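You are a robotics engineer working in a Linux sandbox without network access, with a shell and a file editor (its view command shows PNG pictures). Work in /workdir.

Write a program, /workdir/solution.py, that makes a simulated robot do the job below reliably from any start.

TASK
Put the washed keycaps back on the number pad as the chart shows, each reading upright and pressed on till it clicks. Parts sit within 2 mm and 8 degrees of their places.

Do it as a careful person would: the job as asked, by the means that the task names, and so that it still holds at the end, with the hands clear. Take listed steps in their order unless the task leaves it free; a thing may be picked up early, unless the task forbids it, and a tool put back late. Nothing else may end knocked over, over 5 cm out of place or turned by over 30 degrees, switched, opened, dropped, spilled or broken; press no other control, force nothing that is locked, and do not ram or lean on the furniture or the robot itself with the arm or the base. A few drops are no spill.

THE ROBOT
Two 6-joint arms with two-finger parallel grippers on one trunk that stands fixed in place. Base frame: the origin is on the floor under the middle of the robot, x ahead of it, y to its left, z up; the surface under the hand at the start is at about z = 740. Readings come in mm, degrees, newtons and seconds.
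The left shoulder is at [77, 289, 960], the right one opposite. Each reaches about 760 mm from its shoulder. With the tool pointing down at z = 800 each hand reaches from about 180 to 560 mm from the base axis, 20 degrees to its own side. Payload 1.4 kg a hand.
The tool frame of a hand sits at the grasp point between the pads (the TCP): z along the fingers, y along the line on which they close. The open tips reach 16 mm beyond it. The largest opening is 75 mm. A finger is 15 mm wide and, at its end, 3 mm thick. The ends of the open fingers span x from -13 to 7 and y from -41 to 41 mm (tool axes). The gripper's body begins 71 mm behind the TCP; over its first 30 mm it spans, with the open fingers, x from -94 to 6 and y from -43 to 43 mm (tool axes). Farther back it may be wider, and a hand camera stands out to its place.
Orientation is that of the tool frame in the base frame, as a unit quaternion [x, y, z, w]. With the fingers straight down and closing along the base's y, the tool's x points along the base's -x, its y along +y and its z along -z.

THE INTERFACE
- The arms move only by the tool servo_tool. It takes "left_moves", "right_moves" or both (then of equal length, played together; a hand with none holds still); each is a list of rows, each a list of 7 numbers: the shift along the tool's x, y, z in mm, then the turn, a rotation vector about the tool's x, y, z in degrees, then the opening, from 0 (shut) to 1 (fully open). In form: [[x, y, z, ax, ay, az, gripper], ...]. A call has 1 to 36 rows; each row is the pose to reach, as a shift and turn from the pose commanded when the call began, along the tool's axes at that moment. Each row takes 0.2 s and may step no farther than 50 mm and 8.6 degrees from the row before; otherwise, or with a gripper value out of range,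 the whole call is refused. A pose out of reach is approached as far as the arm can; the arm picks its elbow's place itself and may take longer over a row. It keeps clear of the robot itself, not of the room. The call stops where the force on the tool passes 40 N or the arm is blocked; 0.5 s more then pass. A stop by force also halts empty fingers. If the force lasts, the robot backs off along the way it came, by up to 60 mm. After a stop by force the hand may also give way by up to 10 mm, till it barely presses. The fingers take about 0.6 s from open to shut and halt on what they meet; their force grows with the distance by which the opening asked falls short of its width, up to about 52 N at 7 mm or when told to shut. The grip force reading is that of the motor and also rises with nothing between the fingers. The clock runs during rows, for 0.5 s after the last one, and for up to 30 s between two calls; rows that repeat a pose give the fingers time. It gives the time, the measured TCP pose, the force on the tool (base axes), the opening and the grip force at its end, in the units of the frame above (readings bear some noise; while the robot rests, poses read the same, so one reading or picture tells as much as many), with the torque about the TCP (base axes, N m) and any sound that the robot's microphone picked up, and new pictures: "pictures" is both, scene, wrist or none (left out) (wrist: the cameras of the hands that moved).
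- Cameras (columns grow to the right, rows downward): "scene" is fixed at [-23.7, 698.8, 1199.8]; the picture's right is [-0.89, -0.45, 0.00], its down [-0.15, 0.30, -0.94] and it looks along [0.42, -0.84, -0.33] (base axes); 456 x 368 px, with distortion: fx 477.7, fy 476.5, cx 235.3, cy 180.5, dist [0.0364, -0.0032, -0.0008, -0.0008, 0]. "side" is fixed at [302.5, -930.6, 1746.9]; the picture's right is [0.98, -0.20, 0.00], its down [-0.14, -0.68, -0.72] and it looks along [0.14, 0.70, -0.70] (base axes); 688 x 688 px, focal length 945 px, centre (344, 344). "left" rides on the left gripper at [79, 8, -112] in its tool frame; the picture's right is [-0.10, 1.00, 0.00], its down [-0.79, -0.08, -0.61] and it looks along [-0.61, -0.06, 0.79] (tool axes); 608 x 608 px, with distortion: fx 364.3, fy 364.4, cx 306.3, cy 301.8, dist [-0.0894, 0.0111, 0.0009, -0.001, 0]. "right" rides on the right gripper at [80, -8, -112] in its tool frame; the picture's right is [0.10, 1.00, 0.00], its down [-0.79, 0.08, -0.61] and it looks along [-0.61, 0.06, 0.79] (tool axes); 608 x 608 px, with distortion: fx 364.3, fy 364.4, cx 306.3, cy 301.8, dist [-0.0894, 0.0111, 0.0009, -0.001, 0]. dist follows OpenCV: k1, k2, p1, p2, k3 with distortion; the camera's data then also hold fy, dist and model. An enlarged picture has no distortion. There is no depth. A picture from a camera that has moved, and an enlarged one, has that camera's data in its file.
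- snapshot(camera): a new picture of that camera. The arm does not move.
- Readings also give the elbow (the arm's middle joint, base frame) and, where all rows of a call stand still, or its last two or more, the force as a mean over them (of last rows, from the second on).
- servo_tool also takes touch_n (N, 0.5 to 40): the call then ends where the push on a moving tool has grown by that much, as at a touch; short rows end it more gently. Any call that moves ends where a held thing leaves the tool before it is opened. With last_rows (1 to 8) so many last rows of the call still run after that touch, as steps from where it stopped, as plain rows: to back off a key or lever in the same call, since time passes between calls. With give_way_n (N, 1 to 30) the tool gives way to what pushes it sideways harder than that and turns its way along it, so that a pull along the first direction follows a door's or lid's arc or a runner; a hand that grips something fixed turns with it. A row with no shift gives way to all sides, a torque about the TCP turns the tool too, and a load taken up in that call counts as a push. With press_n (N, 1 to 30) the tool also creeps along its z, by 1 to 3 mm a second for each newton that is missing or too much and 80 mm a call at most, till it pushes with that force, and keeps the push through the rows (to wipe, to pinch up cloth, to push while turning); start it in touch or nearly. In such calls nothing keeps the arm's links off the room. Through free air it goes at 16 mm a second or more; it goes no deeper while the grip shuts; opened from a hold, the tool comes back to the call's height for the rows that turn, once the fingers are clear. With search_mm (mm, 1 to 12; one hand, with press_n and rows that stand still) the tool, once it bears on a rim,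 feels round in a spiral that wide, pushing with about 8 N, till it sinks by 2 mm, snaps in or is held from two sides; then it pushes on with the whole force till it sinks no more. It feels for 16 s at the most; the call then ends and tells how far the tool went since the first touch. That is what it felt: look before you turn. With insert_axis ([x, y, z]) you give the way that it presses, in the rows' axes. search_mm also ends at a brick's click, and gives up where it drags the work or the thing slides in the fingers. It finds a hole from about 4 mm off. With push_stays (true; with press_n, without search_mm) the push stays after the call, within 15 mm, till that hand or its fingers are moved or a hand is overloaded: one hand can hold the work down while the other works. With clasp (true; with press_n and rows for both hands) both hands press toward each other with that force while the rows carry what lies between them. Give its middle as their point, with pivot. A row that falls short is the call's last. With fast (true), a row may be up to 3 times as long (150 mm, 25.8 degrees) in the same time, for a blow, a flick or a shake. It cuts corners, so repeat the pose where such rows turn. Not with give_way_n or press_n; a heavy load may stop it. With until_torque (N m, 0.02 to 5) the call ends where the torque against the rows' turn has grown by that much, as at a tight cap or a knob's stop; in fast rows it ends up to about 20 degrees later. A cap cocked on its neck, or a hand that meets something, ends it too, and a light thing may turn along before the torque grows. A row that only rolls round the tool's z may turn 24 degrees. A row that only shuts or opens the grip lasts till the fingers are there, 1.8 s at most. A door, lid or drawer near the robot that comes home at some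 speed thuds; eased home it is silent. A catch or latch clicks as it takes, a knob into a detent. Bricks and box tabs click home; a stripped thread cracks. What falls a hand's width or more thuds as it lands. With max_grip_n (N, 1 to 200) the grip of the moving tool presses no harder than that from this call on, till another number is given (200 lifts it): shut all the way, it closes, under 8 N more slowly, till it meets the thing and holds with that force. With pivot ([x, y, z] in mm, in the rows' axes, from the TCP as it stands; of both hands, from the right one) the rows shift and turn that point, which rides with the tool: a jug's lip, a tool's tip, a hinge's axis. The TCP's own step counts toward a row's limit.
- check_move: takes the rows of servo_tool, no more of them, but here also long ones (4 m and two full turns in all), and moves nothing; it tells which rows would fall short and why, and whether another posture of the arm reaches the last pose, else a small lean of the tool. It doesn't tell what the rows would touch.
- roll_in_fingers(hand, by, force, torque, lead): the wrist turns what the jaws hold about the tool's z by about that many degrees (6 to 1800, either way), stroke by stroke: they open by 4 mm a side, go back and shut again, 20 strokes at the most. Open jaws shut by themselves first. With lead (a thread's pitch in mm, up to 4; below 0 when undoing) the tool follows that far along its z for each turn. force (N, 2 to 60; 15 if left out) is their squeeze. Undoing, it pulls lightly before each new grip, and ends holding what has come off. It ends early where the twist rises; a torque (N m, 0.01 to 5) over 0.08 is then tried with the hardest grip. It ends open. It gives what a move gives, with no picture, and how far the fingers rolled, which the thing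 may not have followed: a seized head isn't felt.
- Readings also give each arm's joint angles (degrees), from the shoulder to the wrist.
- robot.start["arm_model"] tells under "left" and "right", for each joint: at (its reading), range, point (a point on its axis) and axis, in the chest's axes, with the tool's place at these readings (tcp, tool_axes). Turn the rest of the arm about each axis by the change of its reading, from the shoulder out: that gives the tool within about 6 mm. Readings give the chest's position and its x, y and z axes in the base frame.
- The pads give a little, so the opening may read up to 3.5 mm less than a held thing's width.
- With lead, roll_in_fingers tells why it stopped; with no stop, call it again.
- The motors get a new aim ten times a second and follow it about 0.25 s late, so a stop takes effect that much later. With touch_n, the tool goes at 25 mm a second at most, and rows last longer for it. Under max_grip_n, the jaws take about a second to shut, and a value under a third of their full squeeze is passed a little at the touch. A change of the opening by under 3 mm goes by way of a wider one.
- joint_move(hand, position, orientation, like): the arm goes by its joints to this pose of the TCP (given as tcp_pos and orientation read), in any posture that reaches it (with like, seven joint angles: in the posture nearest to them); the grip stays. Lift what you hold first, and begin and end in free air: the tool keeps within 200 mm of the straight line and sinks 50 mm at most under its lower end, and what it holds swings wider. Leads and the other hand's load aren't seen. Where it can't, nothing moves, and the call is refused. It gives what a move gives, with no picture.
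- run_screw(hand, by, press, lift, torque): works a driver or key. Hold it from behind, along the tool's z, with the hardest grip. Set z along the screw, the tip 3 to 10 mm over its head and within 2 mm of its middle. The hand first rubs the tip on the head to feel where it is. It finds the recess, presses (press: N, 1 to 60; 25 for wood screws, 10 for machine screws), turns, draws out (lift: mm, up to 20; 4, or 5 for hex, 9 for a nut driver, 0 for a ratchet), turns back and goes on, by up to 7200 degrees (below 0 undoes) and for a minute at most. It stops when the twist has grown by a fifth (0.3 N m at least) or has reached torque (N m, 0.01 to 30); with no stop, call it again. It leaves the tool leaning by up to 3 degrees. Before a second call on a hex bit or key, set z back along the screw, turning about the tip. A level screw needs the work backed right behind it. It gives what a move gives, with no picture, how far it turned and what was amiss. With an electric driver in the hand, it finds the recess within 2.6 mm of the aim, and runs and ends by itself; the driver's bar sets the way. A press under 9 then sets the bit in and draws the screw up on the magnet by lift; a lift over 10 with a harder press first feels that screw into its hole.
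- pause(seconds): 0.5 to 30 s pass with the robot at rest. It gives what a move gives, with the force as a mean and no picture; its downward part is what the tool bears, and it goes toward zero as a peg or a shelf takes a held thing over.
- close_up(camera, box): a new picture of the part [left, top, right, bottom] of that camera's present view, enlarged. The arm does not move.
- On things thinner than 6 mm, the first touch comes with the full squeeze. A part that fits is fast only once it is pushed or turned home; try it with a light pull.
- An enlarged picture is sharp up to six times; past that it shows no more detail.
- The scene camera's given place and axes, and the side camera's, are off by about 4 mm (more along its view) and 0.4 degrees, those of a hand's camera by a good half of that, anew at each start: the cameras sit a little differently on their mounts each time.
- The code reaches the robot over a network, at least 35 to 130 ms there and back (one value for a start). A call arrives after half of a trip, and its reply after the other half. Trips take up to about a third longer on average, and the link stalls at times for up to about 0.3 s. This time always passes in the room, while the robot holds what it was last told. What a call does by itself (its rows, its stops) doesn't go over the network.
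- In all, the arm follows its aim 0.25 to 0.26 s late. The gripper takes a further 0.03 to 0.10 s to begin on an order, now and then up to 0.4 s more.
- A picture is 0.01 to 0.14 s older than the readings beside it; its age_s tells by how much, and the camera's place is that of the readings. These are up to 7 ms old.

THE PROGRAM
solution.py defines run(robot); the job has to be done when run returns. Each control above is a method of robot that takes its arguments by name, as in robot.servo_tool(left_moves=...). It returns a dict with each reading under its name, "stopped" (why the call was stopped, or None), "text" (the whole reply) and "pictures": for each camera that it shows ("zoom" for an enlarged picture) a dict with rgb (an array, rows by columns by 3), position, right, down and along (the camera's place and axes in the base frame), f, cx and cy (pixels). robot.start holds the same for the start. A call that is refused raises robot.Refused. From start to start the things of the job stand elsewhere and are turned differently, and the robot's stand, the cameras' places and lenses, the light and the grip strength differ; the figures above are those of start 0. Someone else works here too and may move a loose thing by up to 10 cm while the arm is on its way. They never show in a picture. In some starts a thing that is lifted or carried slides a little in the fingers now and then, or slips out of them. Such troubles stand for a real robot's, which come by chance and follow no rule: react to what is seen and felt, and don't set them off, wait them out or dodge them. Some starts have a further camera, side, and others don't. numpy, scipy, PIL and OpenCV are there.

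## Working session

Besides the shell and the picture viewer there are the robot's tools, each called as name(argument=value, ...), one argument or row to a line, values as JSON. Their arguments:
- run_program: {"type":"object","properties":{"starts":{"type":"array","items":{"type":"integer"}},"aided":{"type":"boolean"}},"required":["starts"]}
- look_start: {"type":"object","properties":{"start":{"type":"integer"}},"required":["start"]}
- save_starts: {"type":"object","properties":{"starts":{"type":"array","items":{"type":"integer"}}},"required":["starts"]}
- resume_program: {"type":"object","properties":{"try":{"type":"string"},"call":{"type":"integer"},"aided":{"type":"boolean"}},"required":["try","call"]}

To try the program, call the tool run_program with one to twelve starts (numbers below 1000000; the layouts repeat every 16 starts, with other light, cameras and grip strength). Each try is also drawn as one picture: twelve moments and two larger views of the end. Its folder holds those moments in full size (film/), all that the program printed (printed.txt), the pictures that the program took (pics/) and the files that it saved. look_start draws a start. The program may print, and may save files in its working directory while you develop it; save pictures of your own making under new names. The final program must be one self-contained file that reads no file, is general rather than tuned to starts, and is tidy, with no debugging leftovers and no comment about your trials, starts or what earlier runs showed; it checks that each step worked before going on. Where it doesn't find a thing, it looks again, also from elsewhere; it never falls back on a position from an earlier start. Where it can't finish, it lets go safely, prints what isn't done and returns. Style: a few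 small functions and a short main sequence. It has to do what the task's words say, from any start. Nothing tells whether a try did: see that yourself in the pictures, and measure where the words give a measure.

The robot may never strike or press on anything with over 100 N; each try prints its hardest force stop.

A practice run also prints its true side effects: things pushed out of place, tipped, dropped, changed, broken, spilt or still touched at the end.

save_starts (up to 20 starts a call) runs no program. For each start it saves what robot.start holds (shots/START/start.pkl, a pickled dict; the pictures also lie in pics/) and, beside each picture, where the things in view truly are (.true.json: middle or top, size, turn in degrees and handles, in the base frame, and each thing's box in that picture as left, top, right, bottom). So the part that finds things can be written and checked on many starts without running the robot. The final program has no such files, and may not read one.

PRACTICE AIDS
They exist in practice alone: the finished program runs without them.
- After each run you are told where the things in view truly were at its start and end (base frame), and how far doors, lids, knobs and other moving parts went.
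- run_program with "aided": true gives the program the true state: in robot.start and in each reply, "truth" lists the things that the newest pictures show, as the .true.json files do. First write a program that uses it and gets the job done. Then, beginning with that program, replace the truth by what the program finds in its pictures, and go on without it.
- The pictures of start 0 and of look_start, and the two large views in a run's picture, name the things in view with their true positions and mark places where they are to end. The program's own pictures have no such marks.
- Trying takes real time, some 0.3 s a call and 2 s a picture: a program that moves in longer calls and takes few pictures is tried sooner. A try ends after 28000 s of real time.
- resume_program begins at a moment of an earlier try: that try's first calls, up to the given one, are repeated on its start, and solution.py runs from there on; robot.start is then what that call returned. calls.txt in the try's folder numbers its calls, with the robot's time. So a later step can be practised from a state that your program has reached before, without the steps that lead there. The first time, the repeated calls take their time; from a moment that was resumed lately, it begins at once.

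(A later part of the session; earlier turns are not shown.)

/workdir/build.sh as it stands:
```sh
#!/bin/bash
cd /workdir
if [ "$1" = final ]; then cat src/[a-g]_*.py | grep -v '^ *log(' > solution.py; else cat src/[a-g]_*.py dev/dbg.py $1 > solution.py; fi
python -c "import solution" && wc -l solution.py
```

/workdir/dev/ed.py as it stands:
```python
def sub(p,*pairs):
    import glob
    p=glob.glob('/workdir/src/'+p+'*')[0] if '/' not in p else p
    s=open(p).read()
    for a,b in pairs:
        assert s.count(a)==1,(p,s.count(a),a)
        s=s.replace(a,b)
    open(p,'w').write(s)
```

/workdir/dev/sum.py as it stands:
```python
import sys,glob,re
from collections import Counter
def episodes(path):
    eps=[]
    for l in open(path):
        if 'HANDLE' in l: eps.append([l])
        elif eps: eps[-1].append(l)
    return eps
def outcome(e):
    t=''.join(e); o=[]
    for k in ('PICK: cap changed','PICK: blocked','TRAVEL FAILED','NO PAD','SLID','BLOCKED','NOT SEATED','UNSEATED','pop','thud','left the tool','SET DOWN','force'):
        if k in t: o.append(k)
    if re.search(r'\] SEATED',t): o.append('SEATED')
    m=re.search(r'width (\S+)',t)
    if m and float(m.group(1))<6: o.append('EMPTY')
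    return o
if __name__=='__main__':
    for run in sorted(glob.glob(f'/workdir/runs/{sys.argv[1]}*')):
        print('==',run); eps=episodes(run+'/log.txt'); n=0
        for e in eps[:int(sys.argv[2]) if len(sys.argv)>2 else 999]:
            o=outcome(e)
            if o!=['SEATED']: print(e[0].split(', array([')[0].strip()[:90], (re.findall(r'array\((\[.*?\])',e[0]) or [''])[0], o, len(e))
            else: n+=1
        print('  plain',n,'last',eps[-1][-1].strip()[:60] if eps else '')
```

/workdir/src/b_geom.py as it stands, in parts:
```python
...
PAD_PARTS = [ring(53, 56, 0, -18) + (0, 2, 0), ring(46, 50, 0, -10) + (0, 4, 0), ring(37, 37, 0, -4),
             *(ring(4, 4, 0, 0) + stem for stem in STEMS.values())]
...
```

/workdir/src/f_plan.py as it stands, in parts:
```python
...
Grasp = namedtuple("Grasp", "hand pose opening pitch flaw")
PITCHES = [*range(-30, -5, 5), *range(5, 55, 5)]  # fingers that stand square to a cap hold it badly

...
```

View /workdir/v/a.png

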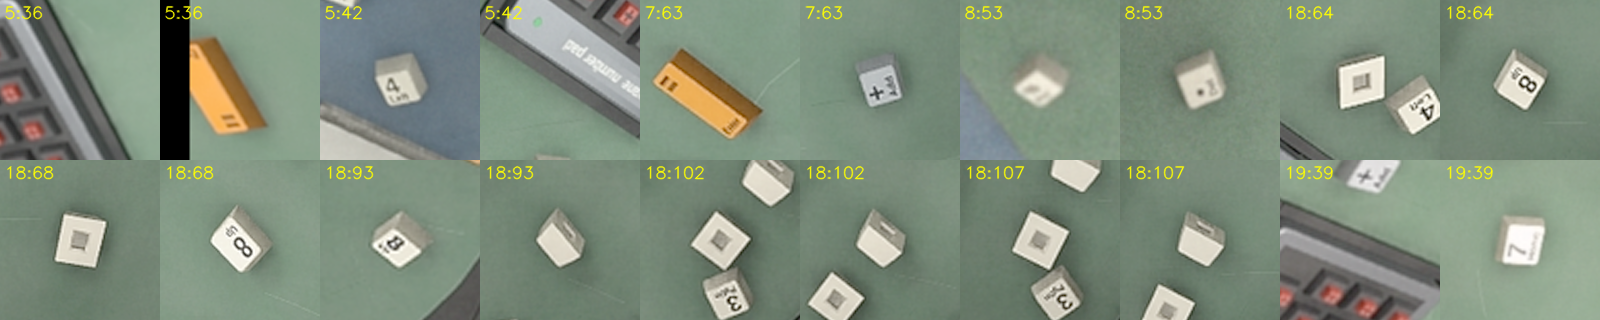

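```bash
cd /workdir/dev && python - <<'E'
from ed import sub
sub('e_',('np.vstack(PAD_PARTS))]','1.12 * np.vstack(PAD_PARTS))]'))
E
sleep 30; cat t6.out; cd ..; ./build.sh
```

```text
===== 5 [375.5  -0. ] 15
  shift 4 [539. -92. 750.] 41 ('right', 20, 0, array([22., 57., 56., 46.,  0., 16.]), array([ 320., -110.]), 50, 11, None) 1.8
  shift 5 [180. 114. 753.] 0 ('left', -30, 44, array([-31.,  38., 109.,  54., -21., -42.]), array([310., 110.]), 30, 0, 10) 1.9
 7l10 8r20 9l10 -l10 6r10 +r-15 1r10 2l10 3r10 =r10 0l10 %r10 .r10
===== 6 [375.5  -0. ] 15
  shift 5 [207.  35. 753.] 0 ('left', -15, 0, array([-55.,  44.,  85.,  65.,  -6., -21.]), array([380., 110.]), 15, 0, 10) 2.7
 7l10 8l10 9l10 -r10 4r10 6r10 +l10 1r10 2r10 3l20 =l10 0l10 %r10 .l10
===== 7 [ 475.5 -100. ] 15
  shift None [ 660. -195.  745.] 180 ('right', 45, 0, array([ 13.,  60.,  60.,  16., -13.,  14.]), array([330.,  10.]), 30, 105, None) 1.9
  shift 0 [ 640. -146.  750.] 44 ('right', 40, 0, array([ 21.,  68.,  40.,  40., -27.,  21.]), array([ 380., -240.]), 50, 33, None) 1.6
 7r15 8r15 9r25 -r30 4r10 5r10 6r10 1r10 2r15 3r10 =r10 %l25 .r10
===== 8 [512.53 -18.53] 15
  shift 7 [596. 129. 753.] 0 ('left', 30, 0, array([-15.,  60.,  50.,  43., -14.,  26.]), array([310., -20.]), 30, 0, 30) 2.4
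  shift 8 [571. 208. 753.] 0 ('left', 25, 0, array([ -7.,  58.,  52.,  55., -20.,  53.]), array([310., -20.]), 25, 0, 25) 2.5
  shift - [550.  52. 753.] 0 ('left', 25, 0, array([-28.,  60.,  50.,  46.,   7., -14.]), array([310., -20.]), 25, 0, 20) 2.0
  shift 5 [523. 131. 753.] 0 ('left', 15, 0, array([-20.,  56.,  55.,  57.,  -9.,  35.]), array([310., -20.]), 15, 0, 25) 3.5
  shift 6 [447. 192. 753.] 0 ('left', 5, 0, array([-12.,  43.,  80.,  54.,   4., -60.]), array([310., -20.]), 5, 0, 20) 2.8
  shift + [427. 123. 753.] 0 ('left', 5, 0, array([-30.,  44.,  79.,  55.,  -5.,  71.]), array([310., -20.]), 5, 0, 15) 2.6
  shift 1 [390.  12. 753.] 0 ('right', 5, 0, array([40., 53., 62., 64., -5., 74.]), array([330., -70.]), 5, 0, 25) 2.8
  shift 2 [ 604. -160.  750.] 46 ('right', 20, 0, array([12., 60., 51., 44., -3., 44.]), array([330., -70.]), 50, 14, None) 1.6
  shift 0 [414. -50. 753.] 0 ('right', 5, 0, array([32., 50., 68., 60., -4., 57.]), array([330., -70.]), 5, 0, 20) 2.5
  shift . [ 510. -248.  752.] 39 ('right', 30, 0, array([ -3.,  39., 100.,   7.,  22.,  17.]), array([330., -70.]), 50, 9, 20) 2.0
 9r20 4r30 3r-20 =l20 %r25
===== 10 [375.5  50. ] 15
 7l10 8r15 9l15 -l10 4r15 5l10 6l10 +r20 1l10 2l-20 3r15 =l-10 0l10 %r10 .l10
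===== 14 [425.5 -50. ] 15
  shift None [597.  -8. 748.] 99 ('right', 30, 0, array([27., 66., 43., 37., -2., 33.]), array([310., -70.]), 50, 79, None) 1.7
  shift - [594.  66. 749.] 31 ('left', 35, 0, array([-19.,  61.,  54.,  30., -16.,  -3.]), array([310.,  70.]), 50, 13, None) 1.7
  shift = [585. 159. 753.] 22 ('left', 30, 0, array([ -8.,  62.,  48.,  49., -25.,  21.]), array([310.,  70.]), 40, 7, 10) 1.9
 7r15 8r10 4r10 5l20 6r25 +r10 1r10 2r10 3r20 0r15 %r10 .r10
1115 solution.py
```

```bash
cd /workdir && sed -i 's/\*range(5, 55, 5)\]/*range(10, 55, 5)]/' src/f_plan.py && ./build.sh
```

```text
1115 solution.py
```

run_program(
  starts=[14,17,18],
)

```text
start 14: the program ran to its end; ended at 889 s after 602 calls; force stops 0; side effects: none; picture: runs/013_start14/film.png
truly, at the start (base frame, mm): seven keycap middle [276.0, 18.0, 753.0], turned -103.0 degrees; eight keycap middle [243.0, -60.0, 753.0], turned -97.0 degrees; nine keycap middle [597.0, -8.0, 748.0], turned -163.0 degrees; minus keycap middle [594.0, 66.0, 749.0], turned 61.0 degrees; four keycap middle [230.0, -200.0, 753.0], turned -10.0 degrees; five keycap middle [492.0, 31.0, 753.0], turned -138.0 degrees; six keycap middle [545.0, -22.0, 753.0], turned 157.0 degrees; plus keycap middle [551.0, -162.0, 753.0], turned 160.0 degrees; one keycap middle [430.0, -261.0, 753.0], turned -171.0 degrees; two keycap middle [317.0, 131.0, 753.0], turned -165.0 degrees; three keycap middle [509.0, -19.0, 753.0], turned 7.0 degrees; enter keycap middle [585.0, 159.0, 753.0], turned 50.0 degrees; zero keycap middle [579.0, -229.0, 753.0], turned 129.0 degrees; percent keycap middle [288.0, -247.0, 753.0], turned 80.0 degrees; point keycap middle [384.0, 52.0, 753.0], turned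 6.0 degrees; green work board middle [404.0, -50.0, 746.0], turned -90.0 degrees
truly, at the end (base frame, mm): seven keycap middle [454.0, -21.0, 772.0], turned -90.0 degrees; eight keycap middle [454.0, -40.0, 772.0], turned -90.0 degrees; nine keycap middle [454.0, -59.0, 772.0], turned -91.0 degrees; minus keycap middle [454.0, -78.0, 772.0], turned -90.0 degrees; four keycap middle [435.0, -21.0, 772.0], turned -90.0 degrees; five keycap middle [435.0, -40.0, 772.0], turned -91.0 degrees; six keycap middle [435.0, -59.0, 772.0], turned -91.0 degrees; plus keycap middle [435.0, -78.0, 772.0], turned -92.0 degrees; one keycap middle [416.0, -21.0, 772.0], turned -90.0 degrees; two keycap middle [416.0, -40.0, 772.0], turned -89.0 degrees; three keycap middle [416.0, -59.0, 772.0], turned -90.0 degrees; enter keycap middle [406.0, -78.0, 772.0], turned -87.0 degrees; zero keycap middle [397.0, -21.0, 772.0], turned -92.0 degrees; percent keycap middle [397.0, -40.0, 772.0], turned -88.0 degrees; point keycap middle [397.0, -59.0, 772.0], turned -90.0 degrees; green work board middle [404.0, -50.0, 746.0], turned -90.0 degrees
All keycaps are pressed on.

start 17: the program ran to its end; ended at 952 s after 646 calls; force stops 0; side effects: none; picture: runs/013_start17/film.png
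truly, at the start (base frame, mm): seven keycap middle [334.0, 149.0, 753.0], turned -90.0 degrees; eight keycap middle [316.0, 274.0, 753.0], turned 159.0 degrees; nine keycap middle [499.0, 293.0, 753.0], turned 52.0 degrees; minus keycap middle [480.0, 329.0, 753.0], turned 2.0 degrees; four keycap middle [577.0, 54.0, 753.0], turned 86.0 degrees; five keycap middle [335.0, -106.0, 753.0], turned 122.0 degrees; six keycap middle [574.0, -151.0, 753.0], turned 55.0 degrees; plus keycap middle [510.0, 217.0, 753.0], turned -103.0 degrees; one keycap middle [585.0, 153.0, 753.0], turned 164.0 degrees; two keycap middle [611.0, 89.0, 753.0], turned 30.0 degrees; three keycap middle [415.0, -88.0, 753.0], turned 7.0 degrees; enter keycap middle [327.0, 106.0, 753.0], turned -101.0 degrees; zero keycap middle [529.0, -124.0, 753.0], turned -10.0 degrees; percent keycap middle [395.0, 32.0, 753.0], turned -29.0 degrees; point keycap middle [324.0, 45.0, 753.0], turned -65.0 degrees; green work board middle [454.0, 100.0, 746.0], turned -90.0 degrees
truly, at the end (base frame, mm): seven keycap middle [504.0, 129.0, 772.0], turned -90.0 degrees; eight keycap middle [504.0, 110.0, 772.0], turned -91.0 degrees; nine keycap middle [504.0, 91.0, 772.0], turned -90.0 degrees; minus keycap middle [504.0, 72.0, 772.0], turned -88.0 degrees; four keycap middle [485.0, 129.0, 772.0], turned -90.0 degrees; five keycap middle [485.0, 110.0, 772.0], turned -90.0 degrees; six keycap middle [485.0, 91.0, 772.0], turned -88.0 degrees; plus keycap middle [485.0, 72.0, 772.0], turned -91.0 degrees; one keycap middle [466.0, 129.0, 772.0], turned -90.0 degrees; two keycap middle [466.0, 110.0, 772.0], turned -89.0 degrees; three keycap middle [466.0, 91.0, 772.0], turned -90.0 degrees;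 enter keycap middle [456.0, 72.0, 772.0], turned -87.0 degrees; zero keycap middle [447.0, 129.0, 772.0], turned -90.0 degrees; percent keycap middle [447.0, 110.0, 772.0], turned -89.0 degrees; point keycap middle [447.0, 91.0, 772.0], turned -90.0 degrees; green work board middle [454.0, 100.0, 746.0], turned -90.0 degrees
All keycaps are pressed on.

start 18: the program ran to its end; ended at 705 s after 519 calls; force stops 0; side effects: none; picture: runs/013_start18/film.png
truly, at the start (base frame, mm): seven keycap middle [307.0, -134.0, 753.0], turned 145.0 degrees; eight keycap middle [264.0, -58.0, 753.0], turned -155.0 degrees; nine keycap middle [394.0, -79.0, 753.0], turned -168.0 degrees; minus keycap middle [258.0, 38.0, 753.0], turned 99.0 degrees; four keycap middle [461.0, 141.0, 753.0], turned -105.0 degrees; five keycap middle [296.0, 133.0, 753.0], turned 161.0 degrees; six keycap middle [547.0, 147.0, 753.0], turned 42.0 degrees; plus keycap middle [236.0, 86.0, 753.0], turned 151.0 degrees; one keycap middle [551.0, 92.0, 753.0], turned -132.0 degrees; two keycap middle [458.0, 306.0, 753.0], turned 96.0 degrees; three keycap middle [340.0, 27.0, 753.0], turned -113.0 degrees; enter keycap middle [308.0, -47.0, 753.0], turned -159.0 degrees; zero keycap middle [356.0, 255.0, 753.0], turned 147.0 degrees; percent keycap middle [569.0, -16.0, 753.0], turned 140.0 degrees; point keycap middle [499.0, 141.0, 753.0], turned 35.0 degrees; green work board middle [404.0, 50.0, 746.0], turned -90.0 degrees
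truly, at the end (base frame, mm): seven keycap middle [454.0, 79.0, 772.0], turned -90.0 degrees; eight keycap middle [454.0, 60.0, 772.0], turned -89.0 degrees; nine keycap middle [454.0, 41.0, 772.0], turned -90.0 degrees; minus keycap middle [454.0, 22.0, 772.0], turned -90.0 degrees; four keycap middle [435.0, 79.0, 772.0], turned -89.0 degrees; five keycap middle [435.0, 60.0, 772.0], turned -89.0 degrees; six keycap middle [435.0, 41.0, 772.0], turned -90.0 degrees; plus keycap middle [435.0, 22.0, 772.0], turned -90.0 degrees; one keycap middle [416.0, 79.0, 772.0], turned -90.0 degrees; two keycap middle [416.0, 60.0, 772.0], turned -89.0 degrees; three keycap middle [416.0, 41.0, 772.0], turned -88.0 degrees; enter keycap middle [406.0, 22.0, 772.0], turned -91.0 degrees; zero keycap middle [397.0, 79.0, 772.0], turned -90.0 degrees; percent keycap middle [397.0, 60.0, 772.0], turned -89.0 degrees; point keycap middle [397.0, 41.0, 772.0], turned -89.0 degrees; green work board middle [404.0, 50.0, 746.0], turned -90.0 degrees
All keycaps are pressed on.
```

```bash
cd /workdir && cp -r src src_013 && python dev/sum.py 013; for s in 14 17 18; do grep -c 'heard: snap' runs/013_start$s/log.txt; done; grep -h ' press ' runs/013*/log.txt | awk '{print $3}' | sort | uniq -c
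```

```text
== /workdir/runs/013_start14
[39/73] HANDLE - [585.5   64.48 750.23] 31 shift ('left' [28., 35.,  0.] ['SET DOWN'] 17
[47/95] HANDLE None [590.8  -10.78 749.71] 99 shift ('right' [28., 35.,  1.] ['SET DOWN'] 18
[56/119] HANDLE = [576.97 156.37 750.61] 23 shift ('left' [28., 30.,  0.] ['SET DOWN'] 17
[64/140] HANDLE None [300.77 -68.9  756.27] 99 shift ('left' [28., 50.,  0.] ['SET DOWN'] 17
[84/193] HANDLE 8 [235.27 -61.35 753.44] 0 direct ('right' [28., 10.,  0.] ['PICK: cap changed'] 5
  plain 15 last [236/601] SEATED =
== /workdir/runs/013_start17
[79/181] HANDLE 4 [572.79  56.14 754.01] 0 shift ('left' [28., 30.,  0.] ['SET DOWN'] 15
[106/256] HANDLE 6 [ 571.96 -152.08  752.06] 0 shift ('right' [28., 25.,  0.] ['SET DOWN'] 17
[144/353] HANDLE 1 [580.24 154.89 753.85] 0 shift ('left' [28., 25.,  0.] ['SET DOWN'] 15
[163/402] HANDLE 2 [606.67  91.17 753.89] 0 shift ('left' [28., 40.,  0.] ['SET DOWN'] 15
[189/474] HANDLE 0 [ 525.96 -121.64  754.07] 0 shift ('right' [28., 10.,  0.] ['TRAVEL FAILED', 'left the tool', 'SET DOWN'] 18
[197/494] HANDLE None [ 430.35 -119.05  751.41] 180 shift ('right' [28., 50.,  0.] ['SET DOWN'] 14
[204/512] HANDLE None [328.71 -68.94 755.16] 99 shift ('right' [28., 35.,  0.] ['SET DOWN'] 17
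  plain 15 last [254/645] SEATED =
== /workdir/runs/013_start18
[68/148] HANDLE - [255.49  39.99 753.01] 0 shift ('left' [28., 15.,  0.] ['SET DOWN'] 15
[168/416] HANDLE % [565.8  -18.02 752.65] 0 shift ('left' [28., 35.,  0.] ['SET DOWN'] 15
  plain 15 last [206/518] SEATED =
15
15
15
     45 10
```

View /workdir/runs/013_start14/film.png

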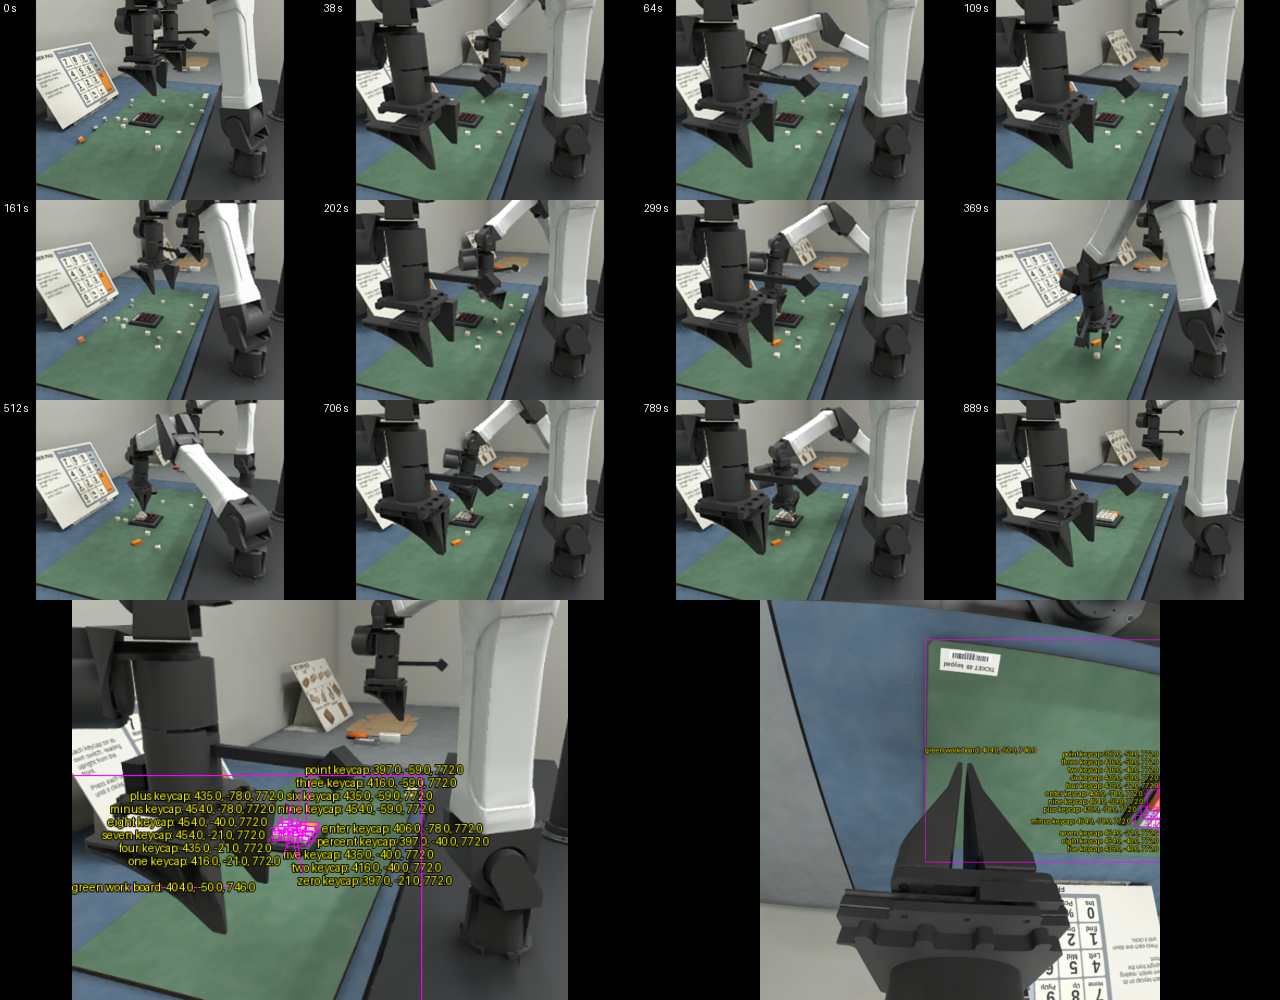

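run_program(
  starts=[32,35,36,37,38,55,8,41,42,43,44,45],
)

```text
start 32: the program ran to its end; ended at 895 s after 663 calls; force stops 0; side effects: none; picture: runs/014_start32/film.png
truly, at the start (base frame, mm): seven keycap middle [423.0, -130.0, 753.0], turned -178.0 degrees; eight keycap middle [611.0, -96.0, 753.0], turned -146.0 degrees; nine keycap middle [490.0, -222.0, 753.0], turned 11.0 degrees; minus keycap middle [334.0, 68.0, 753.0], turned 66.0 degrees; four keycap middle [450.0, -225.0, 753.0], turned 21.0 degrees; five keycap middle [352.0, -165.0, 753.0], turned -78.0 degrees; six keycap middle [517.0, 69.0, 753.0], turned -180.0 degrees; plus keycap middle [508.0, 176.0, 753.0], turned 57.0 degrees; one keycap middle [319.0, -50.0, 753.0], turned 150.0 degrees; two keycap middle [287.0, 18.0, 753.0], turned 65.0 degrees; three keycap middle [648.0, 19.0, 745.0], turned 88.0 degrees; enter keycap middle [440.0, -76.0, 753.0], turned -71.0 degrees; zero keycap middle [387.0, -212.0, 753.0], turned 79.0 degrees; percent keycap middle [305.0, -128.0, 753.0], turned -164.0 degrees; point keycap middle [390.0, 20.0, 753.0], turned -59.0 degrees; green work board middle [454.0, 0.0, 746.0], turned -90.0 degrees
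truly, at the end (base frame, mm): seven keycap middle [504.0, 28.0, 772.0], turned -90.0 degrees; eight keycap middle [504.0, 9.0, 772.0], turned -90.0 degrees; nine keycap middle [504.0, -10.0, 772.0], turned -90.0 degrees; minus keycap middle [504.0, -29.0, 772.0], turned -90.0 degrees; four keycap middle [485.0, 28.0, 772.0], turned -90.0 degrees; five keycap middle [485.0, 9.0, 772.0], turned -90.0 degrees; six keycap middle [485.0, -10.0, 772.0], turned -90.0 degrees; plus keycap middle [485.0, -29.0, 772.0], turned -90.0 degrees; one keycap middle [466.0, 29.0, 772.0], turned -90.0 degrees; two keycap middle [466.0, 9.0, 772.0], turned -90.0 degrees; three keycap middle [466.0, -10.0, 772.0], turned -92.0 degrees; enter keycap middle [456.0, -29.0, 772.0], turned -90.0 degrees; zero keycap middle [447.0, 29.0, 772.0], turned -90.0 degrees; percent keycap middle [447.0, 10.0, 772.0], turned -93.0 degrees; point keycap middle [447.0, -9.0, 772.0], turned -91.0 degrees
All keycaps are pressed on.

start 35: the program ran to its end; ended at 848 s after 592 calls; force stops 0; side effects: none; picture: runs/014_start35/film.png
truly, at the start (base frame, mm): seven keycap middle [343.0, -215.0, 753.0], turned -166.0 degrees; eight keycap middle [251.0, 76.0, 753.0], turned -30.0 degrees; nine keycap middle [292.0, 136.0, 753.0], turned -70.0 degrees; minus keycap middle [609.0, 66.0, 745.0], turned 179.0 degrees; four keycap middle [511.0, -73.0, 753.0], turned 168.0 degrees; five keycap middle [299.0, 172.0, 753.0], turned -17.0 degrees; six keycap middle [260.0, -43.0, 753.0], turned 33.0 degrees; plus keycap middle [345.0, -26.0, 753.0], turned -172.0 degrees; one keycap middle [273.0, -180.0, 753.0], turned 58.0 degrees; two keycap middle [442.0, 70.0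, 753.0], turned -3.0 degrees; three keycap middle [549.0, -120.0, 753.0], turned -47.0 degrees; enter keycap middle [346.0, 162.0, 753.0], turned -65.0 degrees; zero keycap middle [412.0, -198.0, 753.0], turned 0.0 degrees; percent keycap middle [426.0, -156.0, 753.0], turned -85.0 degrees; point keycap middle [601.0, -82.0, 745.0], turned -57.0 degrees; green work board middle [404.0, 0.0, 746.0], turned -90.0 degrees
truly, at the end (base frame, mm): seven keycap middle [454.0, 29.0, 772.0], turned -90.0 degrees; eight keycap middle [454.0, 10.0, 772.0], turned -90.0 degrees; nine keycap middle [454.0, -9.0, 772.0], turned -90.0 degrees; minus keycap middle [454.0, -28.0, 772.0], turned -91.0 degrees; four keycap middle [435.0, 29.0, 772.0], turned -91.0 degrees; five keycap middle [435.0, 10.0, 772.0], turned -89.0 degrees; six keycap middle [435.0, -9.0, 772.0], turned -90.0 degrees; plus keycap middle [435.0, -28.0, 772.0], turned -89.0 degrees; one keycap middle [416.0, 29.0, 772.0], turned -92.0 degrees; two keycap middle [416.0, 10.0, 772.0], turned -89.0 degrees; three keycap middle [416.0, -9.0, 772.0], turned -90.0 degrees; enter keycap middle [406.0, -28.0, 772.0], turned -89.0 degrees; zero keycap middle [397.0, 29.0, 772.0], turned -90.0 degrees; percent keycap middle [397.0, 10.0, 772.0], turned -93.0 degrees; point keycap middle [397.0, -9.0, 772.0], turned -87.0 degrees
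All keycaps are pressed on.

start 36: the program ran to its end; ended at 905 s after 604 calls; force stops 0; side effects: none; picture: runs/014_start36/film.png
truly, at the start (base frame, mm): seven keycap middle [594.0, -10.0, 753.0], turned 121.0 degrees; eight keycap middle [526.0, 208.0, 753.0], turned -25.0 degrees; nine keycap middle [340.0, -64.0, 753.0], turned -170.0 degrees; minus keycap middle [580.0, 152.0, 753.0], turned -153.0 degrees; four keycap middle [337.0, -237.0, 753.0], turned -43.0 degrees; five keycap middle [475.0, -272.0, 753.0], turned 127.0 degrees; six keycap middle [482.0, 112.0, 753.0], turned 1.0 degrees; plus keycap middle [385.0, -128.0, 753.0], turned 82.0 degrees; one keycap middle [389.0, -252.0, 753.0], turned 6.0 degrees; two keycap middle [337.0, 142.0, 753.0], turned 131.0 degrees; three keycap middle [430.0, -153.0, 753.0], turned -35.0 degrees; enter keycap middle [659.0, 65.0, 745.0], turned -180.0 degrees; zero keycap middle [390.0, 55.0, 753.0], turned 134.0 degrees; percent keycap middle [531.0, 146.0, 753.0], turned 5.0 degrees; point keycap middle [612.0, -265.0, 753.0], turned -70.0 degrees; green work board middle [454.0, -50.0, 746.0], turned -90.0 degrees
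truly, at the end (base frame, mm): seven keycap middle [503.0, -21.0, 772.0], turned -89.0 degrees; eight keycap middle [504.0, -40.0, 772.0], turned -92.0 degrees; nine keycap middle [504.0, -59.0, 772.0], turned -90.0 degrees; minus keycap middle [504.0, -78.0, 772.0], turned -90.0 degrees; four keycap middle [484.0, -21.0, 772.0], turned -91.0 degrees; five keycap middle [485.0, -40.0, 772.0], turned -91.0 degrees; six keycap middle [485.0, -59.0, 772.0], turned -89.0 degrees; plus keycap middle [485.0, -79.0, 772.0], turned -92.0 degrees; one keycap middle [465.0, -22.0, 772.0], turned -90.0 degrees; two keycap middle [465.0, -41.0, 772.0], turned -87.0 degrees; three keycap middle [466.0, -60.0, 772.0], turned -89.0 degrees; enter keycap middle [456.0, -79.0, 772.0], turned -87.0 degrees; zero keycap middle [446.0, -22.0, 772.0], turned -91.0 degrees; percent keycap middle [446.0, -41.0, 772.0], turned -90.0 degrees; point keycap middle [447.0, -60.0, 772.0], turned -88.0 degrees
All keycaps are pressed on.

start 37: the program ran to its end; ended at 858 s after 607 calls; force stops 0; side effects: none; picture: runs/014_start37/film.png
truly, at the start (base frame, mm): seven keycap middle [525.0, 223.0, 753.0], turned -178.0 degrees; eight keycap middle [232.0, 119.0, 753.0], turned 18.0 degrees; nine keycap middle [505.0, 32.0, 753.0], turned 174.0 degrees; minus keycap middle [311.0, 207.0, 753.0], turned 93.0 degrees; four keycap middle [539.0, -92.0, 750.0], turned 99.0 degrees; five keycap middle [180.0, 114.0, 753.0], turned -62.0 degrees; six keycap middle [244.0, -226.0, 753.0], turned -118.0 degrees; plus keycap middle [392.0, -97.0, 753.0], turned 89.0 degrees; one keycap middle [252.0, -89.0, 753.0], turned 33.0 degrees; two keycap middle [498.0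, 161.0, 753.0], turned 145.0 degrees; three keycap middle [555.0, -173.0, 745.0], turned 93.0 degrees; enter keycap middle [250.0, -28.0, 753.0], turned -95.0 degrees; zero keycap middle [469.0, 25.0, 753.0], turned -161.0 degrees; percent keycap middle [501.0, -219.0, 753.0], turned 19.0 degrees; point keycap middle [491.0, -121.0, 753.0], turned 108.0 degrees; number pad middle [379.0, 0.0, 759.0], turned -90.0 degrees
truly, at the end (base frame, mm): seven keycap middle [404.0, 29.0, 772.0], turned -90.0 degrees; eight keycap middle [404.0, 10.0, 772.0], turned -89.0 degrees; nine keycap middle [404.0, -9.0, 772.0], turned -89.0 degrees; minus keycap middle [404.0, -28.0, 772.0], turned -90.0 degrees; four keycap middle [385.0, 29.0, 772.0], turned -91.0 degrees; five keycap middle [385.0, 10.0, 772.0], turned -89.0 degrees; six keycap middle [385.0, -9.0, 772.0], turned -90.0 degrees; plus keycap middle [385.0, -28.0, 772.0], turned -89.0 degrees; one keycap middle [366.0, 29.0, 772.0], turned -90.0 degrees; two keycap middle [366.0, 10.0, 772.0], turned -91.0 degrees; three keycap middle [366.0, -9.0, 772.0], turned -91.0 degrees; enter keycap middle [356.0, -28.0, 772.0], turned -90.0 degrees; zero keycap middle [347.0, 29.0, 772.0], turned -90.0 degrees; percent keycap middle [347.0, 10.0, 772.0], turned -90.0 degrees; point keycap middle [347.0, -9.0, 772.0], turned -90.0 degrees
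All keycaps are pressed on.

start 38: the program ran to its end; ended at 784 s after 591 calls; force stops 0; side effects: none; picture: runs/014_start38/film.png
truly, at the start (base frame, mm): seven keycap middle [311.0, 134.0, 753.0], turned -79.0 degrees; eight keycap middle [298.0, -43.0, 753.0], turned 118.0 degrees; nine keycap middle [454.0, 14.0, 753.0], turned 130.0 degrees; minus keycap middle [529.0, -162.0, 753.0], turned -108.0 degrees; four keycap middle [344.0, -223.0, 753.0], turned 152.0 degrees; five keycap middle [207.0, 35.0, 753.0], turned 147.0 degrees; six keycap middle [376.0, -103.0, 753.0], turned -107.0 degrees; plus keycap middle [292.0, 205.0, 753.0], turned 178.0 degrees; one keycap middle [458.0, -191.0, 753.0], turned -61.0 degrees; two keycap middle [517.0, -110.0, 753.0], turned 31.0 degrees; three keycap middle [558.0, 176.0, 745.0], turned -46.0 degrees; enter keycap middle [255.0, 45.0, 753.0], turned -179.0 degrees; zero keycap middle [493.0, 98.0, 753.0], turned -113.0 degrees; percent keycap middle [501.0, -216.0, 753.0], turned -171.0 degrees; point keycap middle [356.0, 206.0, 753.0], turned -5.0 degrees; number pad middle [379.0, 0.0, 759.0], turned -90.0 degrees
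truly, at the end (base frame, mm): seven keycap middle [404.0, 29.0, 772.0], turned -90.0 degrees; eight keycap middle [404.0, 10.0, 772.0], turned -87.0 degrees; nine keycap middle [404.0, -9.0, 772.0], turned -87.0 degrees; minus keycap middle [404.0, -28.0, 772.0], turned -90.0 degrees; four keycap middle [385.0, 29.0, 772.0], turned -91.0 degrees; five keycap middle [385.0, 10.0, 772.0], turned -89.0 degrees; six keycap middle [385.0, -9.0, 772.0], turned -89.0 degrees; plus keycap middle [385.0, -28.0, 772.0], turned -88.0 degrees; one keycap middle [366.0, 29.0, 772.0], turned -90.0 degrees; two keycap middle [366.0, 10.0, 772.0], turned -88.0 degrees; three keycap middle [366.0, -9.0, 772.0], turned -88.0 degrees; enter keycap middle [356.0, -28.0, 772.0], turned -89.0 degrees; zero keycap middle [347.0, 29.0, 772.0], turned -90.0 degrees; percent keycap middle [347.0, 10.0, 772.0], turned -90.0 degrees; point keycap middle [347.0, -9.0, 772.0], turned -89.0 degrees
All keycaps are pressed on.

start 55: the program ran to its end; ended at 799 s after 558 calls; force stops 0; side effects: none; picture: runs/014_start55/film.png
truly, at the start (base frame, mm): seven keycap middle [473.0, -177.0, 753.0], turned 121.0 degrees; eight keycap middle [389.0, -35.0, 753.0], turned 9.0 degrees; nine keycap middle [559.0, -39.0, 753.0], turned -21.0 degrees; minus keycap middle [513.0, 80.0, 753.0], turned -58.0 degrees; four keycap middle [292.0, -306.0, 753.0], turned 20.0 degrees; five keycap middle [528.0, -252.0, 753.0], turned -12.0 degrees; six keycap middle [519.0, -326.0, 753.0], turned 177.0 degrees; plus keycap middle [660.0, -196.0, 745.0], turned -174.0 degrees; one keycap middle [333.0, -187.0, 753.0], turned 179.0 degrees; two keycap middle [556.0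, -151.0, 753.0], turned -146.0 degrees; three keycap middle [423.0, -179.0, 753.0], turned 170.0 degrees; enter keycap middle [323.0, -58.0, 753.0], turned 109.0 degrees; zero keycap middle [640.0, -146.0, 750.0], turned -105.0 degrees; percent keycap middle [445.0, 134.0, 753.0], turned 163.0 degrees; point keycap middle [359.0, -106.0, 753.0], turned 32.0 degrees; green work board middle [454.0, -100.0, 746.0], turned -90.0 degrees
truly, at the end (base frame, mm): seven keycap middle [504.0, -71.0, 772.0], turned -90.0 degrees; eight keycap middle [504.0, -90.0, 772.0], turned -89.0 degrees; nine keycap middle [504.0, -109.0, 772.0], turned -88.0 degrees; minus keycap middle [504.0, -128.0, 772.0], turned -93.0 degrees; four keycap middle [485.0, -71.0, 772.0], turned -90.0 degrees; five keycap middle [485.0, -90.0, 772.0], turned -89.0 degrees; six keycap middle [485.0, -109.0, 772.0], turned -90.0 degrees; plus keycap middle [485.0, -128.0, 772.0], turned -92.0 degrees; one keycap middle [466.0, -71.0, 772.0], turned -92.0 degrees; two keycap middle [466.0, -90.0, 772.0], turned -90.0 degrees; three keycap middle [466.0, -109.0, 772.0], turned -90.0 degrees; enter keycap middle [456.0, -128.0, 772.0], turned -88.0 degrees; zero keycap middle [447.0, -71.0, 772.0], turned -90.0 degrees; percent keycap middle [447.0, -90.0, 772.0], turned -90.0 degrees; point keycap middle [447.0, -109.0, 772.0], turned -90.0 degrees; green work board middle [454.0, -100.0, 746.0], turned -90.0 degrees
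All keycaps are pressed on.

start 8: the program ran to its end; ended at 1188 s after 792 calls; force stops 0; side effects: none; picture: runs/014_start8/film.png
truly, at the start (base frame, mm): seven keycap middle [596.0, 129.0, 753.0], turned 135.0 degrees; eight keycap middle [571.0, 208.0, 753.0], turned 117.0 degrees; nine keycap middle [354.0, 40.0, 753.0], turned -92.0 degrees; minus keycap middle [550.0, 52.0, 753.0], turned 168.0 degrees; four keycap middle [262.0, -68.0, 753.0], turned -104.0 degrees; five keycap middle [523.0, 131.0, 753.0], turned 124.0 degrees; six keycap middle [447.0, 192.0, 753.0], turned 48.0 degrees; plus keycap middle [427.0, 123.0, 753.0], turned 79.0 degrees; one keycap middle [390.0, 12.0, 753.0], turned 56.0 degrees; two keycap middle [604.0, -160.0, 750.0], turned -114.0 degrees; three keycap middle [383.0, 69.0, 753.0], turned 27.0 degrees; enter keycap middle [490.0, 169.0, 753.0], turned -133.0 degrees; zero keycap middle [414.0, -50.0, 753.0], turned 65.0 degrees; percent keycap middle [498.0, -174.0, 753.0], turned 153.0 degrees; point keycap middle [510.0, -248.0, 752.0], turned -179.0 degrees; number pad middle [515.0, -21.0, 759.0], turned -135.0 degrees
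truly, at the end (base frame, mm): seven keycap middle [553.0, -17.0, 772.0], turned -135.0 degrees; eight keycap middle [540.0, -31.0, 772.0], turned -135.0 degrees; nine keycap middle [526.0, -44.0, 772.0], turned -135.0 degrees; minus keycap middle [513.0, -58.0, 772.0], turned -135.0 degrees; four keycap middle [540.0, -4.0, 772.0], turned -136.0 degrees; five keycap middle [526.0, -17.0, 772.0], turned -137.0 degrees; six keycap middle [513.0, -31.0, 772.0], turned -138.0 degrees; plus keycap middle [500.0, -44.0, 772.0], turned -137.0 degrees; one keycap middle [526.0, 10.0, 772.0], turned -137.0 degrees; two keycap middle [513.0, -4.0, 772.0], turned -138.0 degrees; three keycap middle [500.0, -17.0, 772.0], turned -135.0 degrees; enter keycap middle [479.0, -24.0, 772.0], turned -133.0 degrees; zero keycap middle [513.0, 23.0, 772.0], turned -135.0 degrees; percent keycap middle [500.0, 10.0, 772.0], turned -134.0 degrees; point keycap middle [486.0, -4.0, 772.0], turned -136.0 degrees
All keycaps are pressed on.

start 41: the program ran to its end; ended at 819 s after 574 calls; force stops 0; side effects: none; picture: runs/014_start41/film.png
truly, at the start (base frame, mm): seven keycap middle [287.0, -167.0, 753.0], turned -104.0 degrees; eight keycap middle [447.0, 191.0, 753.0], turned -41.0 degrees; nine keycap middle [340.0, -257.0, 753.0], turned 136.0 degrees; minus keycap middle [605.0, 163.0, 753.0], turned -140.0 degrees; four keycap middle [596.0, -112.0, 753.0], turned 86.0 degrees; five keycap middle [578.0, -306.0, 753.0], turned 100.0 degrees; six keycap middle [378.0, 81.0, 753.0], turned -62.0 degrees; plus keycap middle [611.0, -233.0, 753.0], turned 136.0 degrees; one keycap middle [325.0, -41.0, 753.0], turned -124.0 degrees; two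 keycap middle [454.0, -194.0, 753.0], turned 22.0 degrees; three keycap middle [392.0, -105.0, 753.0], turned -76.0 degrees; enter keycap middle [617.0, 91.0, 753.0], turned 89.0 degrees; zero keycap middle [406.0, -149.0, 753.0], turned -105.0 degrees; percent keycap middle [283.0, -207.0, 753.0], turned -25.0 degrees; point keycap middle [484.0, 161.0, 753.0], turned 75.0 degrees; green work board middle [454.0, -50.0, 746.0], turned -90.0 degrees
truly, at the end (base frame, mm): seven keycap middle [504.0, -21.0, 772.0], turned -90.0 degrees; eight keycap middle [504.0, -40.0, 772.0], turned -87.0 degrees; nine keycap middle [504.0, -59.0, 772.0], turned -90.0 degrees; minus keycap middle [504.0, -78.0, 772.0], turned -89.0 degrees; four keycap middle [485.0, -21.0, 772.0], turned -90.0 degrees; five keycap middle [485.0, -40.0, 772.0], turned -90.0 degrees; six keycap middle [485.0, -59.0, 772.0], turned -92.0 degrees; plus keycap middle [485.0, -78.0, 772.0], turned -90.0 degrees; one keycap middle [466.0, -21.0, 772.0], turned -90.0 degrees; two keycap middle [466.0, -40.0, 772.0], turned -89.0 degrees; three keycap middle [466.0, -59.0, 772.0], turned -90.0 degrees; enter keycap middle [457.0, -78.0, 772.0], turned -89.0 degrees; zero keycap middle [447.0, -21.0, 772.0], turned -93.0 degrees; percent keycap middle [447.0, -40.0, 772.0], turned -89.0 degrees; point keycap middle [447.0, -59.0, 772.0], turned -89.0 degrees
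All keycaps are pressed on.

start 42: the program ran to its end; ended at 753 s after 535 calls; force stops 0; side effects: none; picture: runs/014_start42/film.png
truly, at the start (base frame, mm): seven keycap middle [304.0, 113.0, 753.0], turned -155.0 degrees; eight keycap middle [393.0, -133.0, 753.0], turned -174.0 degrees; nine keycap middle [510.0, 25.0, 753.0], turned -55.0 degrees; minus keycap middle [493.0, 223.0, 753.0], turned 8.0 degrees; four keycap middle [246.0, -196.0, 753.0], turned 10.0 degrees; five keycap middle [257.0, 28.0, 753.0], turned 173.0 degrees; six keycap middle [499.0, 79.0, 753.0], turned -112.0 degrees; plus keycap middle [234.0, -14.0, 753.0], turned 35.0 degrees; one keycap middle [331.0, 151.0, 753.0], turned -45.0 degrees; two keycap middle [205.0, 117.0, 753.0], turned -92.0 degrees; three keycap middle [522.0, -35.0, 753.0], turned -121.0 degrees; enter keycap middle [227.0, 239.0, 753.0], turned -43.0 degrees; zero keycap middle [314.0, 271.0, 753.0], turned -27.0 degrees; percent keycap middle [297.0, -165.0, 753.0], turned -180.0 degrees; point keycap middle [367.0, 275.0, 753.0], turned -94.0 degrees; number pad middle [379.0, 50.0, 759.0], turned -90.0 degrees
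truly, at the end (base frame, mm): seven keycap middle [403.0, 79.0, 772.0], turned -90.0 degrees; eight keycap middle [403.0, 60.0, 772.0], turned -90.0 degrees; nine keycap middle [403.0, 41.0, 772.0], turned -90.0 degrees; minus keycap middle [403.0, 22.0, 772.0], turned -88.0 degrees; four keycap middle [384.0, 79.0, 772.0], turned -90.0 degrees; five keycap middle [384.0, 60.0, 772.0], turned -88.0 degrees; six keycap middle [384.0, 41.0, 772.0], turned -90.0 degrees; plus keycap middle [384.0, 22.0, 772.0], turned -90.0 degrees; one keycap middle [365.0, 79.0, 772.0], turned -91.0 degrees; two keycap middle [365.0, 60.0, 772.0], turned -91.0 degrees; three keycap middle [365.0, 41.0, 772.0], turned -91.0 degrees; enter keycap middle [356.0, 22.0, 772.0], turned -91.0 degrees; zero keycap middle [346.0, 79.0, 772.0], turned -90.0 degrees; percent keycap middle [346.0, 60.0, 772.0], turned -90.0 degrees; point keycap middle [346.0, 41.0, 772.0], turned -88.0 degrees; number pad middle [379.0, 50.0, 759.0], turned -90.0 degrees
All keycaps are pressed on.

start 43: the program ran to its end; ended at 849 s after 588 calls; force stops 0; side effects: none; picture: runs/014_start43/film.png
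truly, at the start (base frame, mm): seven keycap middle [545.0, -131.0, 745.0], turned 12.0 degrees; eight keycap middle [239.0, -1.0, 753.0], turned -156.0 degrees; nine keycap middle [282.0, 142.0, 753.0], turned 175.0 degrees; minus keycap middle [455.0, -216.0, 753.0], turned -69.0 degrees; four keycap middle [415.0, -346.0, 753.0], turned 74.0 degrees; five keycap middle [333.0, -360.0, 753.0], turned -19.0 degrees; six keycap middle [361.0, -176.0, 753.0], turned -151.0 degrees; plus keycap middle [397.0, 3.0, 753.0], turned -20.0 degrees; one keycap middle [298.0, -97.0, 753.0], turned 11.0 degrees; two keycap middle [431.0, 129.0, 753.0], turned -28.0 degrees; three keycap middle [458.0, -133.0, 753.0], turned 132.0 degrees; enter keycap middle [242.0, -148.0, 753.0], turned 12.0 degrees; zero keycap middle [262.0, -75.0, 753.0], turned -22.0 degrees; percent keycap middle [306.0, -62.0, 753.0], turned 100.0 degrees; point keycap middle [537.0, 69.0, 751.0], turned -33.0 degrees; number pad middle [379.0, -100.0, 759.0], turned -90.0 degrees
truly, at the end (base frame, mm): seven keycap middle [404.0, -71.0, 772.0], turned -90.0 degrees; eight keycap middle [404.0, -90.0, 772.0], turned -90.0 degrees; nine keycap middle [404.0, -109.0, 772.0], turned -89.0 degrees; minus keycap middle [404.0, -128.0, 772.0], turned -90.0 degrees; four keycap middle [385.0, -71.0, 772.0], turned -91.0 degrees; five keycap middle [385.0, -90.0, 772.0], turned -90.0 degrees; six keycap middle [385.0, -109.0, 772.0], turned -92.0 degrees; plus keycap middle [385.0, -128.0, 772.0], turned -88.0 degrees; one keycap middle [366.0, -71.0, 772.0], turned -90.0 degrees; two keycap middle [366.0, -90.0, 772.0], turned -88.0 degrees; three keycap middle [366.0, -109.0, 772.0], turned -91.0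 degrees; enter keycap middle [356.0, -128.0, 772.0], turned -91.0 degrees; zero keycap middle [347.0, -71.0, 772.0], turned -89.0 degrees; percent keycap middle [347.0, -90.0, 772.0], turned -89.0 degrees; point keycap middle [347.0, -109.0, 772.0], turned -92.0 degrees; green work board middle [354.0, -100.0, 746.0], turned -90.0 degrees
All keycaps are pressed on.

start 44: the program ran to its end; ended at 883 s after 629 calls; force stops 0; side effects: none; picture: runs/014_start44/film.png
truly, at the start (base frame, mm): seven keycap middle [364.0, 81.0, 753.0], turned 27.0 degrees; eight keycap middle [624.0, -28.0, 753.0], turned -20.0 degrees; nine keycap middle [409.0, 212.0, 753.0], turned -112.0 degrees; minus keycap middle [646.0, 90.0, 745.0], turned -80.0 degrees; four keycap middle [313.0, 151.0, 753.0], turned 59.0 degrees; five keycap middle [520.0, -204.0, 753.0], turned -158.0 degrees; six keycap middle [570.0, -19.0, 753.0], turned 5.0 degrees; plus keycap middle [637.0, 140.0, 751.0], turned -115.0 degrees; one keycap middle [408.0, -149.0, 753.0], turned -57.0 degrees; two keycap middle [404.0, 92.0, 753.0], turned -72.0 degrees; three keycap middle [342.0, -55.0, 753.0], turned 103.0 degrees; enter keycap middle [590.0, 49.0, 753.0], turned 166.0 degrees; zero keycap middle [412.0, 131.0, 753.0], turned -127.0 degrees; percent keycap middle [412.0, -103.0, 753.0], turned 66.0 degrees; point keycap middle [304.0, -22.0, 753.0], turned -165.0 degrees; green work board middle [454.0, 50.0, 746.0], turned -90.0 degrees
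truly, at the end (base frame, mm): seven keycap middle [504.0, 79.0, 772.0], turned -90.0 degrees; eight keycap middle [504.0, 60.0, 772.0], turned -90.0 degrees; nine keycap middle [504.0, 41.0, 772.0], turned -88.0 degrees; minus keycap middle [504.0, 22.0, 772.0], turned -88.0 degrees; four keycap middle [485.0, 79.0, 772.0], turned -88.0 degrees; five keycap middle [485.0, 60.0, 772.0], turned -90.0 degrees; six keycap middle [485.0, 41.0, 772.0], turned -90.0 degrees; plus keycap middle [485.0, 22.0, 772.0], turned -87.0 degrees; one keycap middle [466.0, 79.0, 772.0], turned -89.0 degrees; two keycap middle [466.0, 60.0, 772.0], turned -88.0 degrees; three keycap middle [466.0, 41.0, 772.0], turned -90.0 degrees; enter keycap middle [456.0, 22.0, 772.0], turned -89.0 degrees; zero keycap middle [447.0, 79.0, 772.0], turned -90.0 degrees; percent keycap middle [447.0, 60.0, 772.0], turned -91.0 degrees; point keycap middle [447.0, 41.0, 772.0], turned -88.0 degrees
All keycaps are pressed on.

start 45: the program ran to its end; ended at 950 s after 664 calls; force stops 0; side effects: none; picture: runs/014_start45/film.png
truly, at the start (base frame, mm): seven keycap middle [631.0, 84.0, 753.0], turned -90.0 degrees; eight keycap middle [281.0, 67.0, 753.0], turned 6.0 degrees; nine keycap middle [376.0, 101.0, 753.0], turned 11.0 degrees; minus keycap middle [366.0, 272.0, 753.0], turned -83.0 degrees; four keycap middle [313.0, -163.0, 753.0], turned -16.0 degrees; five keycap middle [514.0, -207.0, 753.0], turned 116.0 degrees; six keycap middle [341.0, -203.0, 753.0], turned 75.0 degrees; plus keycap middle [350.0, -142.0, 753.0], turned 102.0 degrees; one keycap middle [548.0, -166.0, 753.0], turned -89.0 degrees; two keycap middle [534.0, 240.0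, 753.0], turned 95.0 degrees; three keycap middle [625.0, 23.0, 753.0], turned -7.0 degrees; enter keycap middle [341.0, 169.0, 753.0], turned -111.0 degrees; zero keycap middle [290.0, 150.0, 753.0], turned 9.0 degrees; percent keycap middle [487.0, 243.0, 753.0], turned 33.0 degrees; point keycap middle [644.0, 174.0, 745.0], turned 167.0 degrees; green work board middle [454.0, 50.0, 746.0], turned -90.0 degrees
truly, at the end (base frame, mm): seven keycap middle [504.0, 79.0, 772.0], turned -90.0 degrees; eight keycap middle [504.0, 60.0, 772.0], turned -91.0 degrees; nine keycap middle [504.0, 41.0, 772.0], turned -90.0 degrees; minus keycap middle [504.0, 22.0, 772.0], turned -87.0 degrees; four keycap middle [485.0, 79.0, 772.0], turned -90.0 degrees; five keycap middle [485.0, 60.0, 772.0], turned -89.0 degrees; six keycap middle [485.0, 41.0, 772.0], turned -92.0 degrees; plus keycap middle [485.0, 22.0, 772.0], turned -89.0 degrees; one keycap middle [466.0, 79.0, 772.0], turned -90.0 degrees; two keycap middle [466.0, 60.0, 772.0], turned -91.0 degrees; three keycap middle [466.0, 41.0, 772.0], turned -89.0 degrees; enter keycap middle [456.0, 22.0, 772.0], turned -90.0 degrees; zero keycap middle [447.0, 79.0, 772.0], turned -88.0 degrees; percent keycap middle [447.0, 60.0, 772.0], turned -88.0 degrees; point keycap middle [447.0, 41.0, 772.0], turned -88.0 degrees
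All keycaps are pressed on.
```

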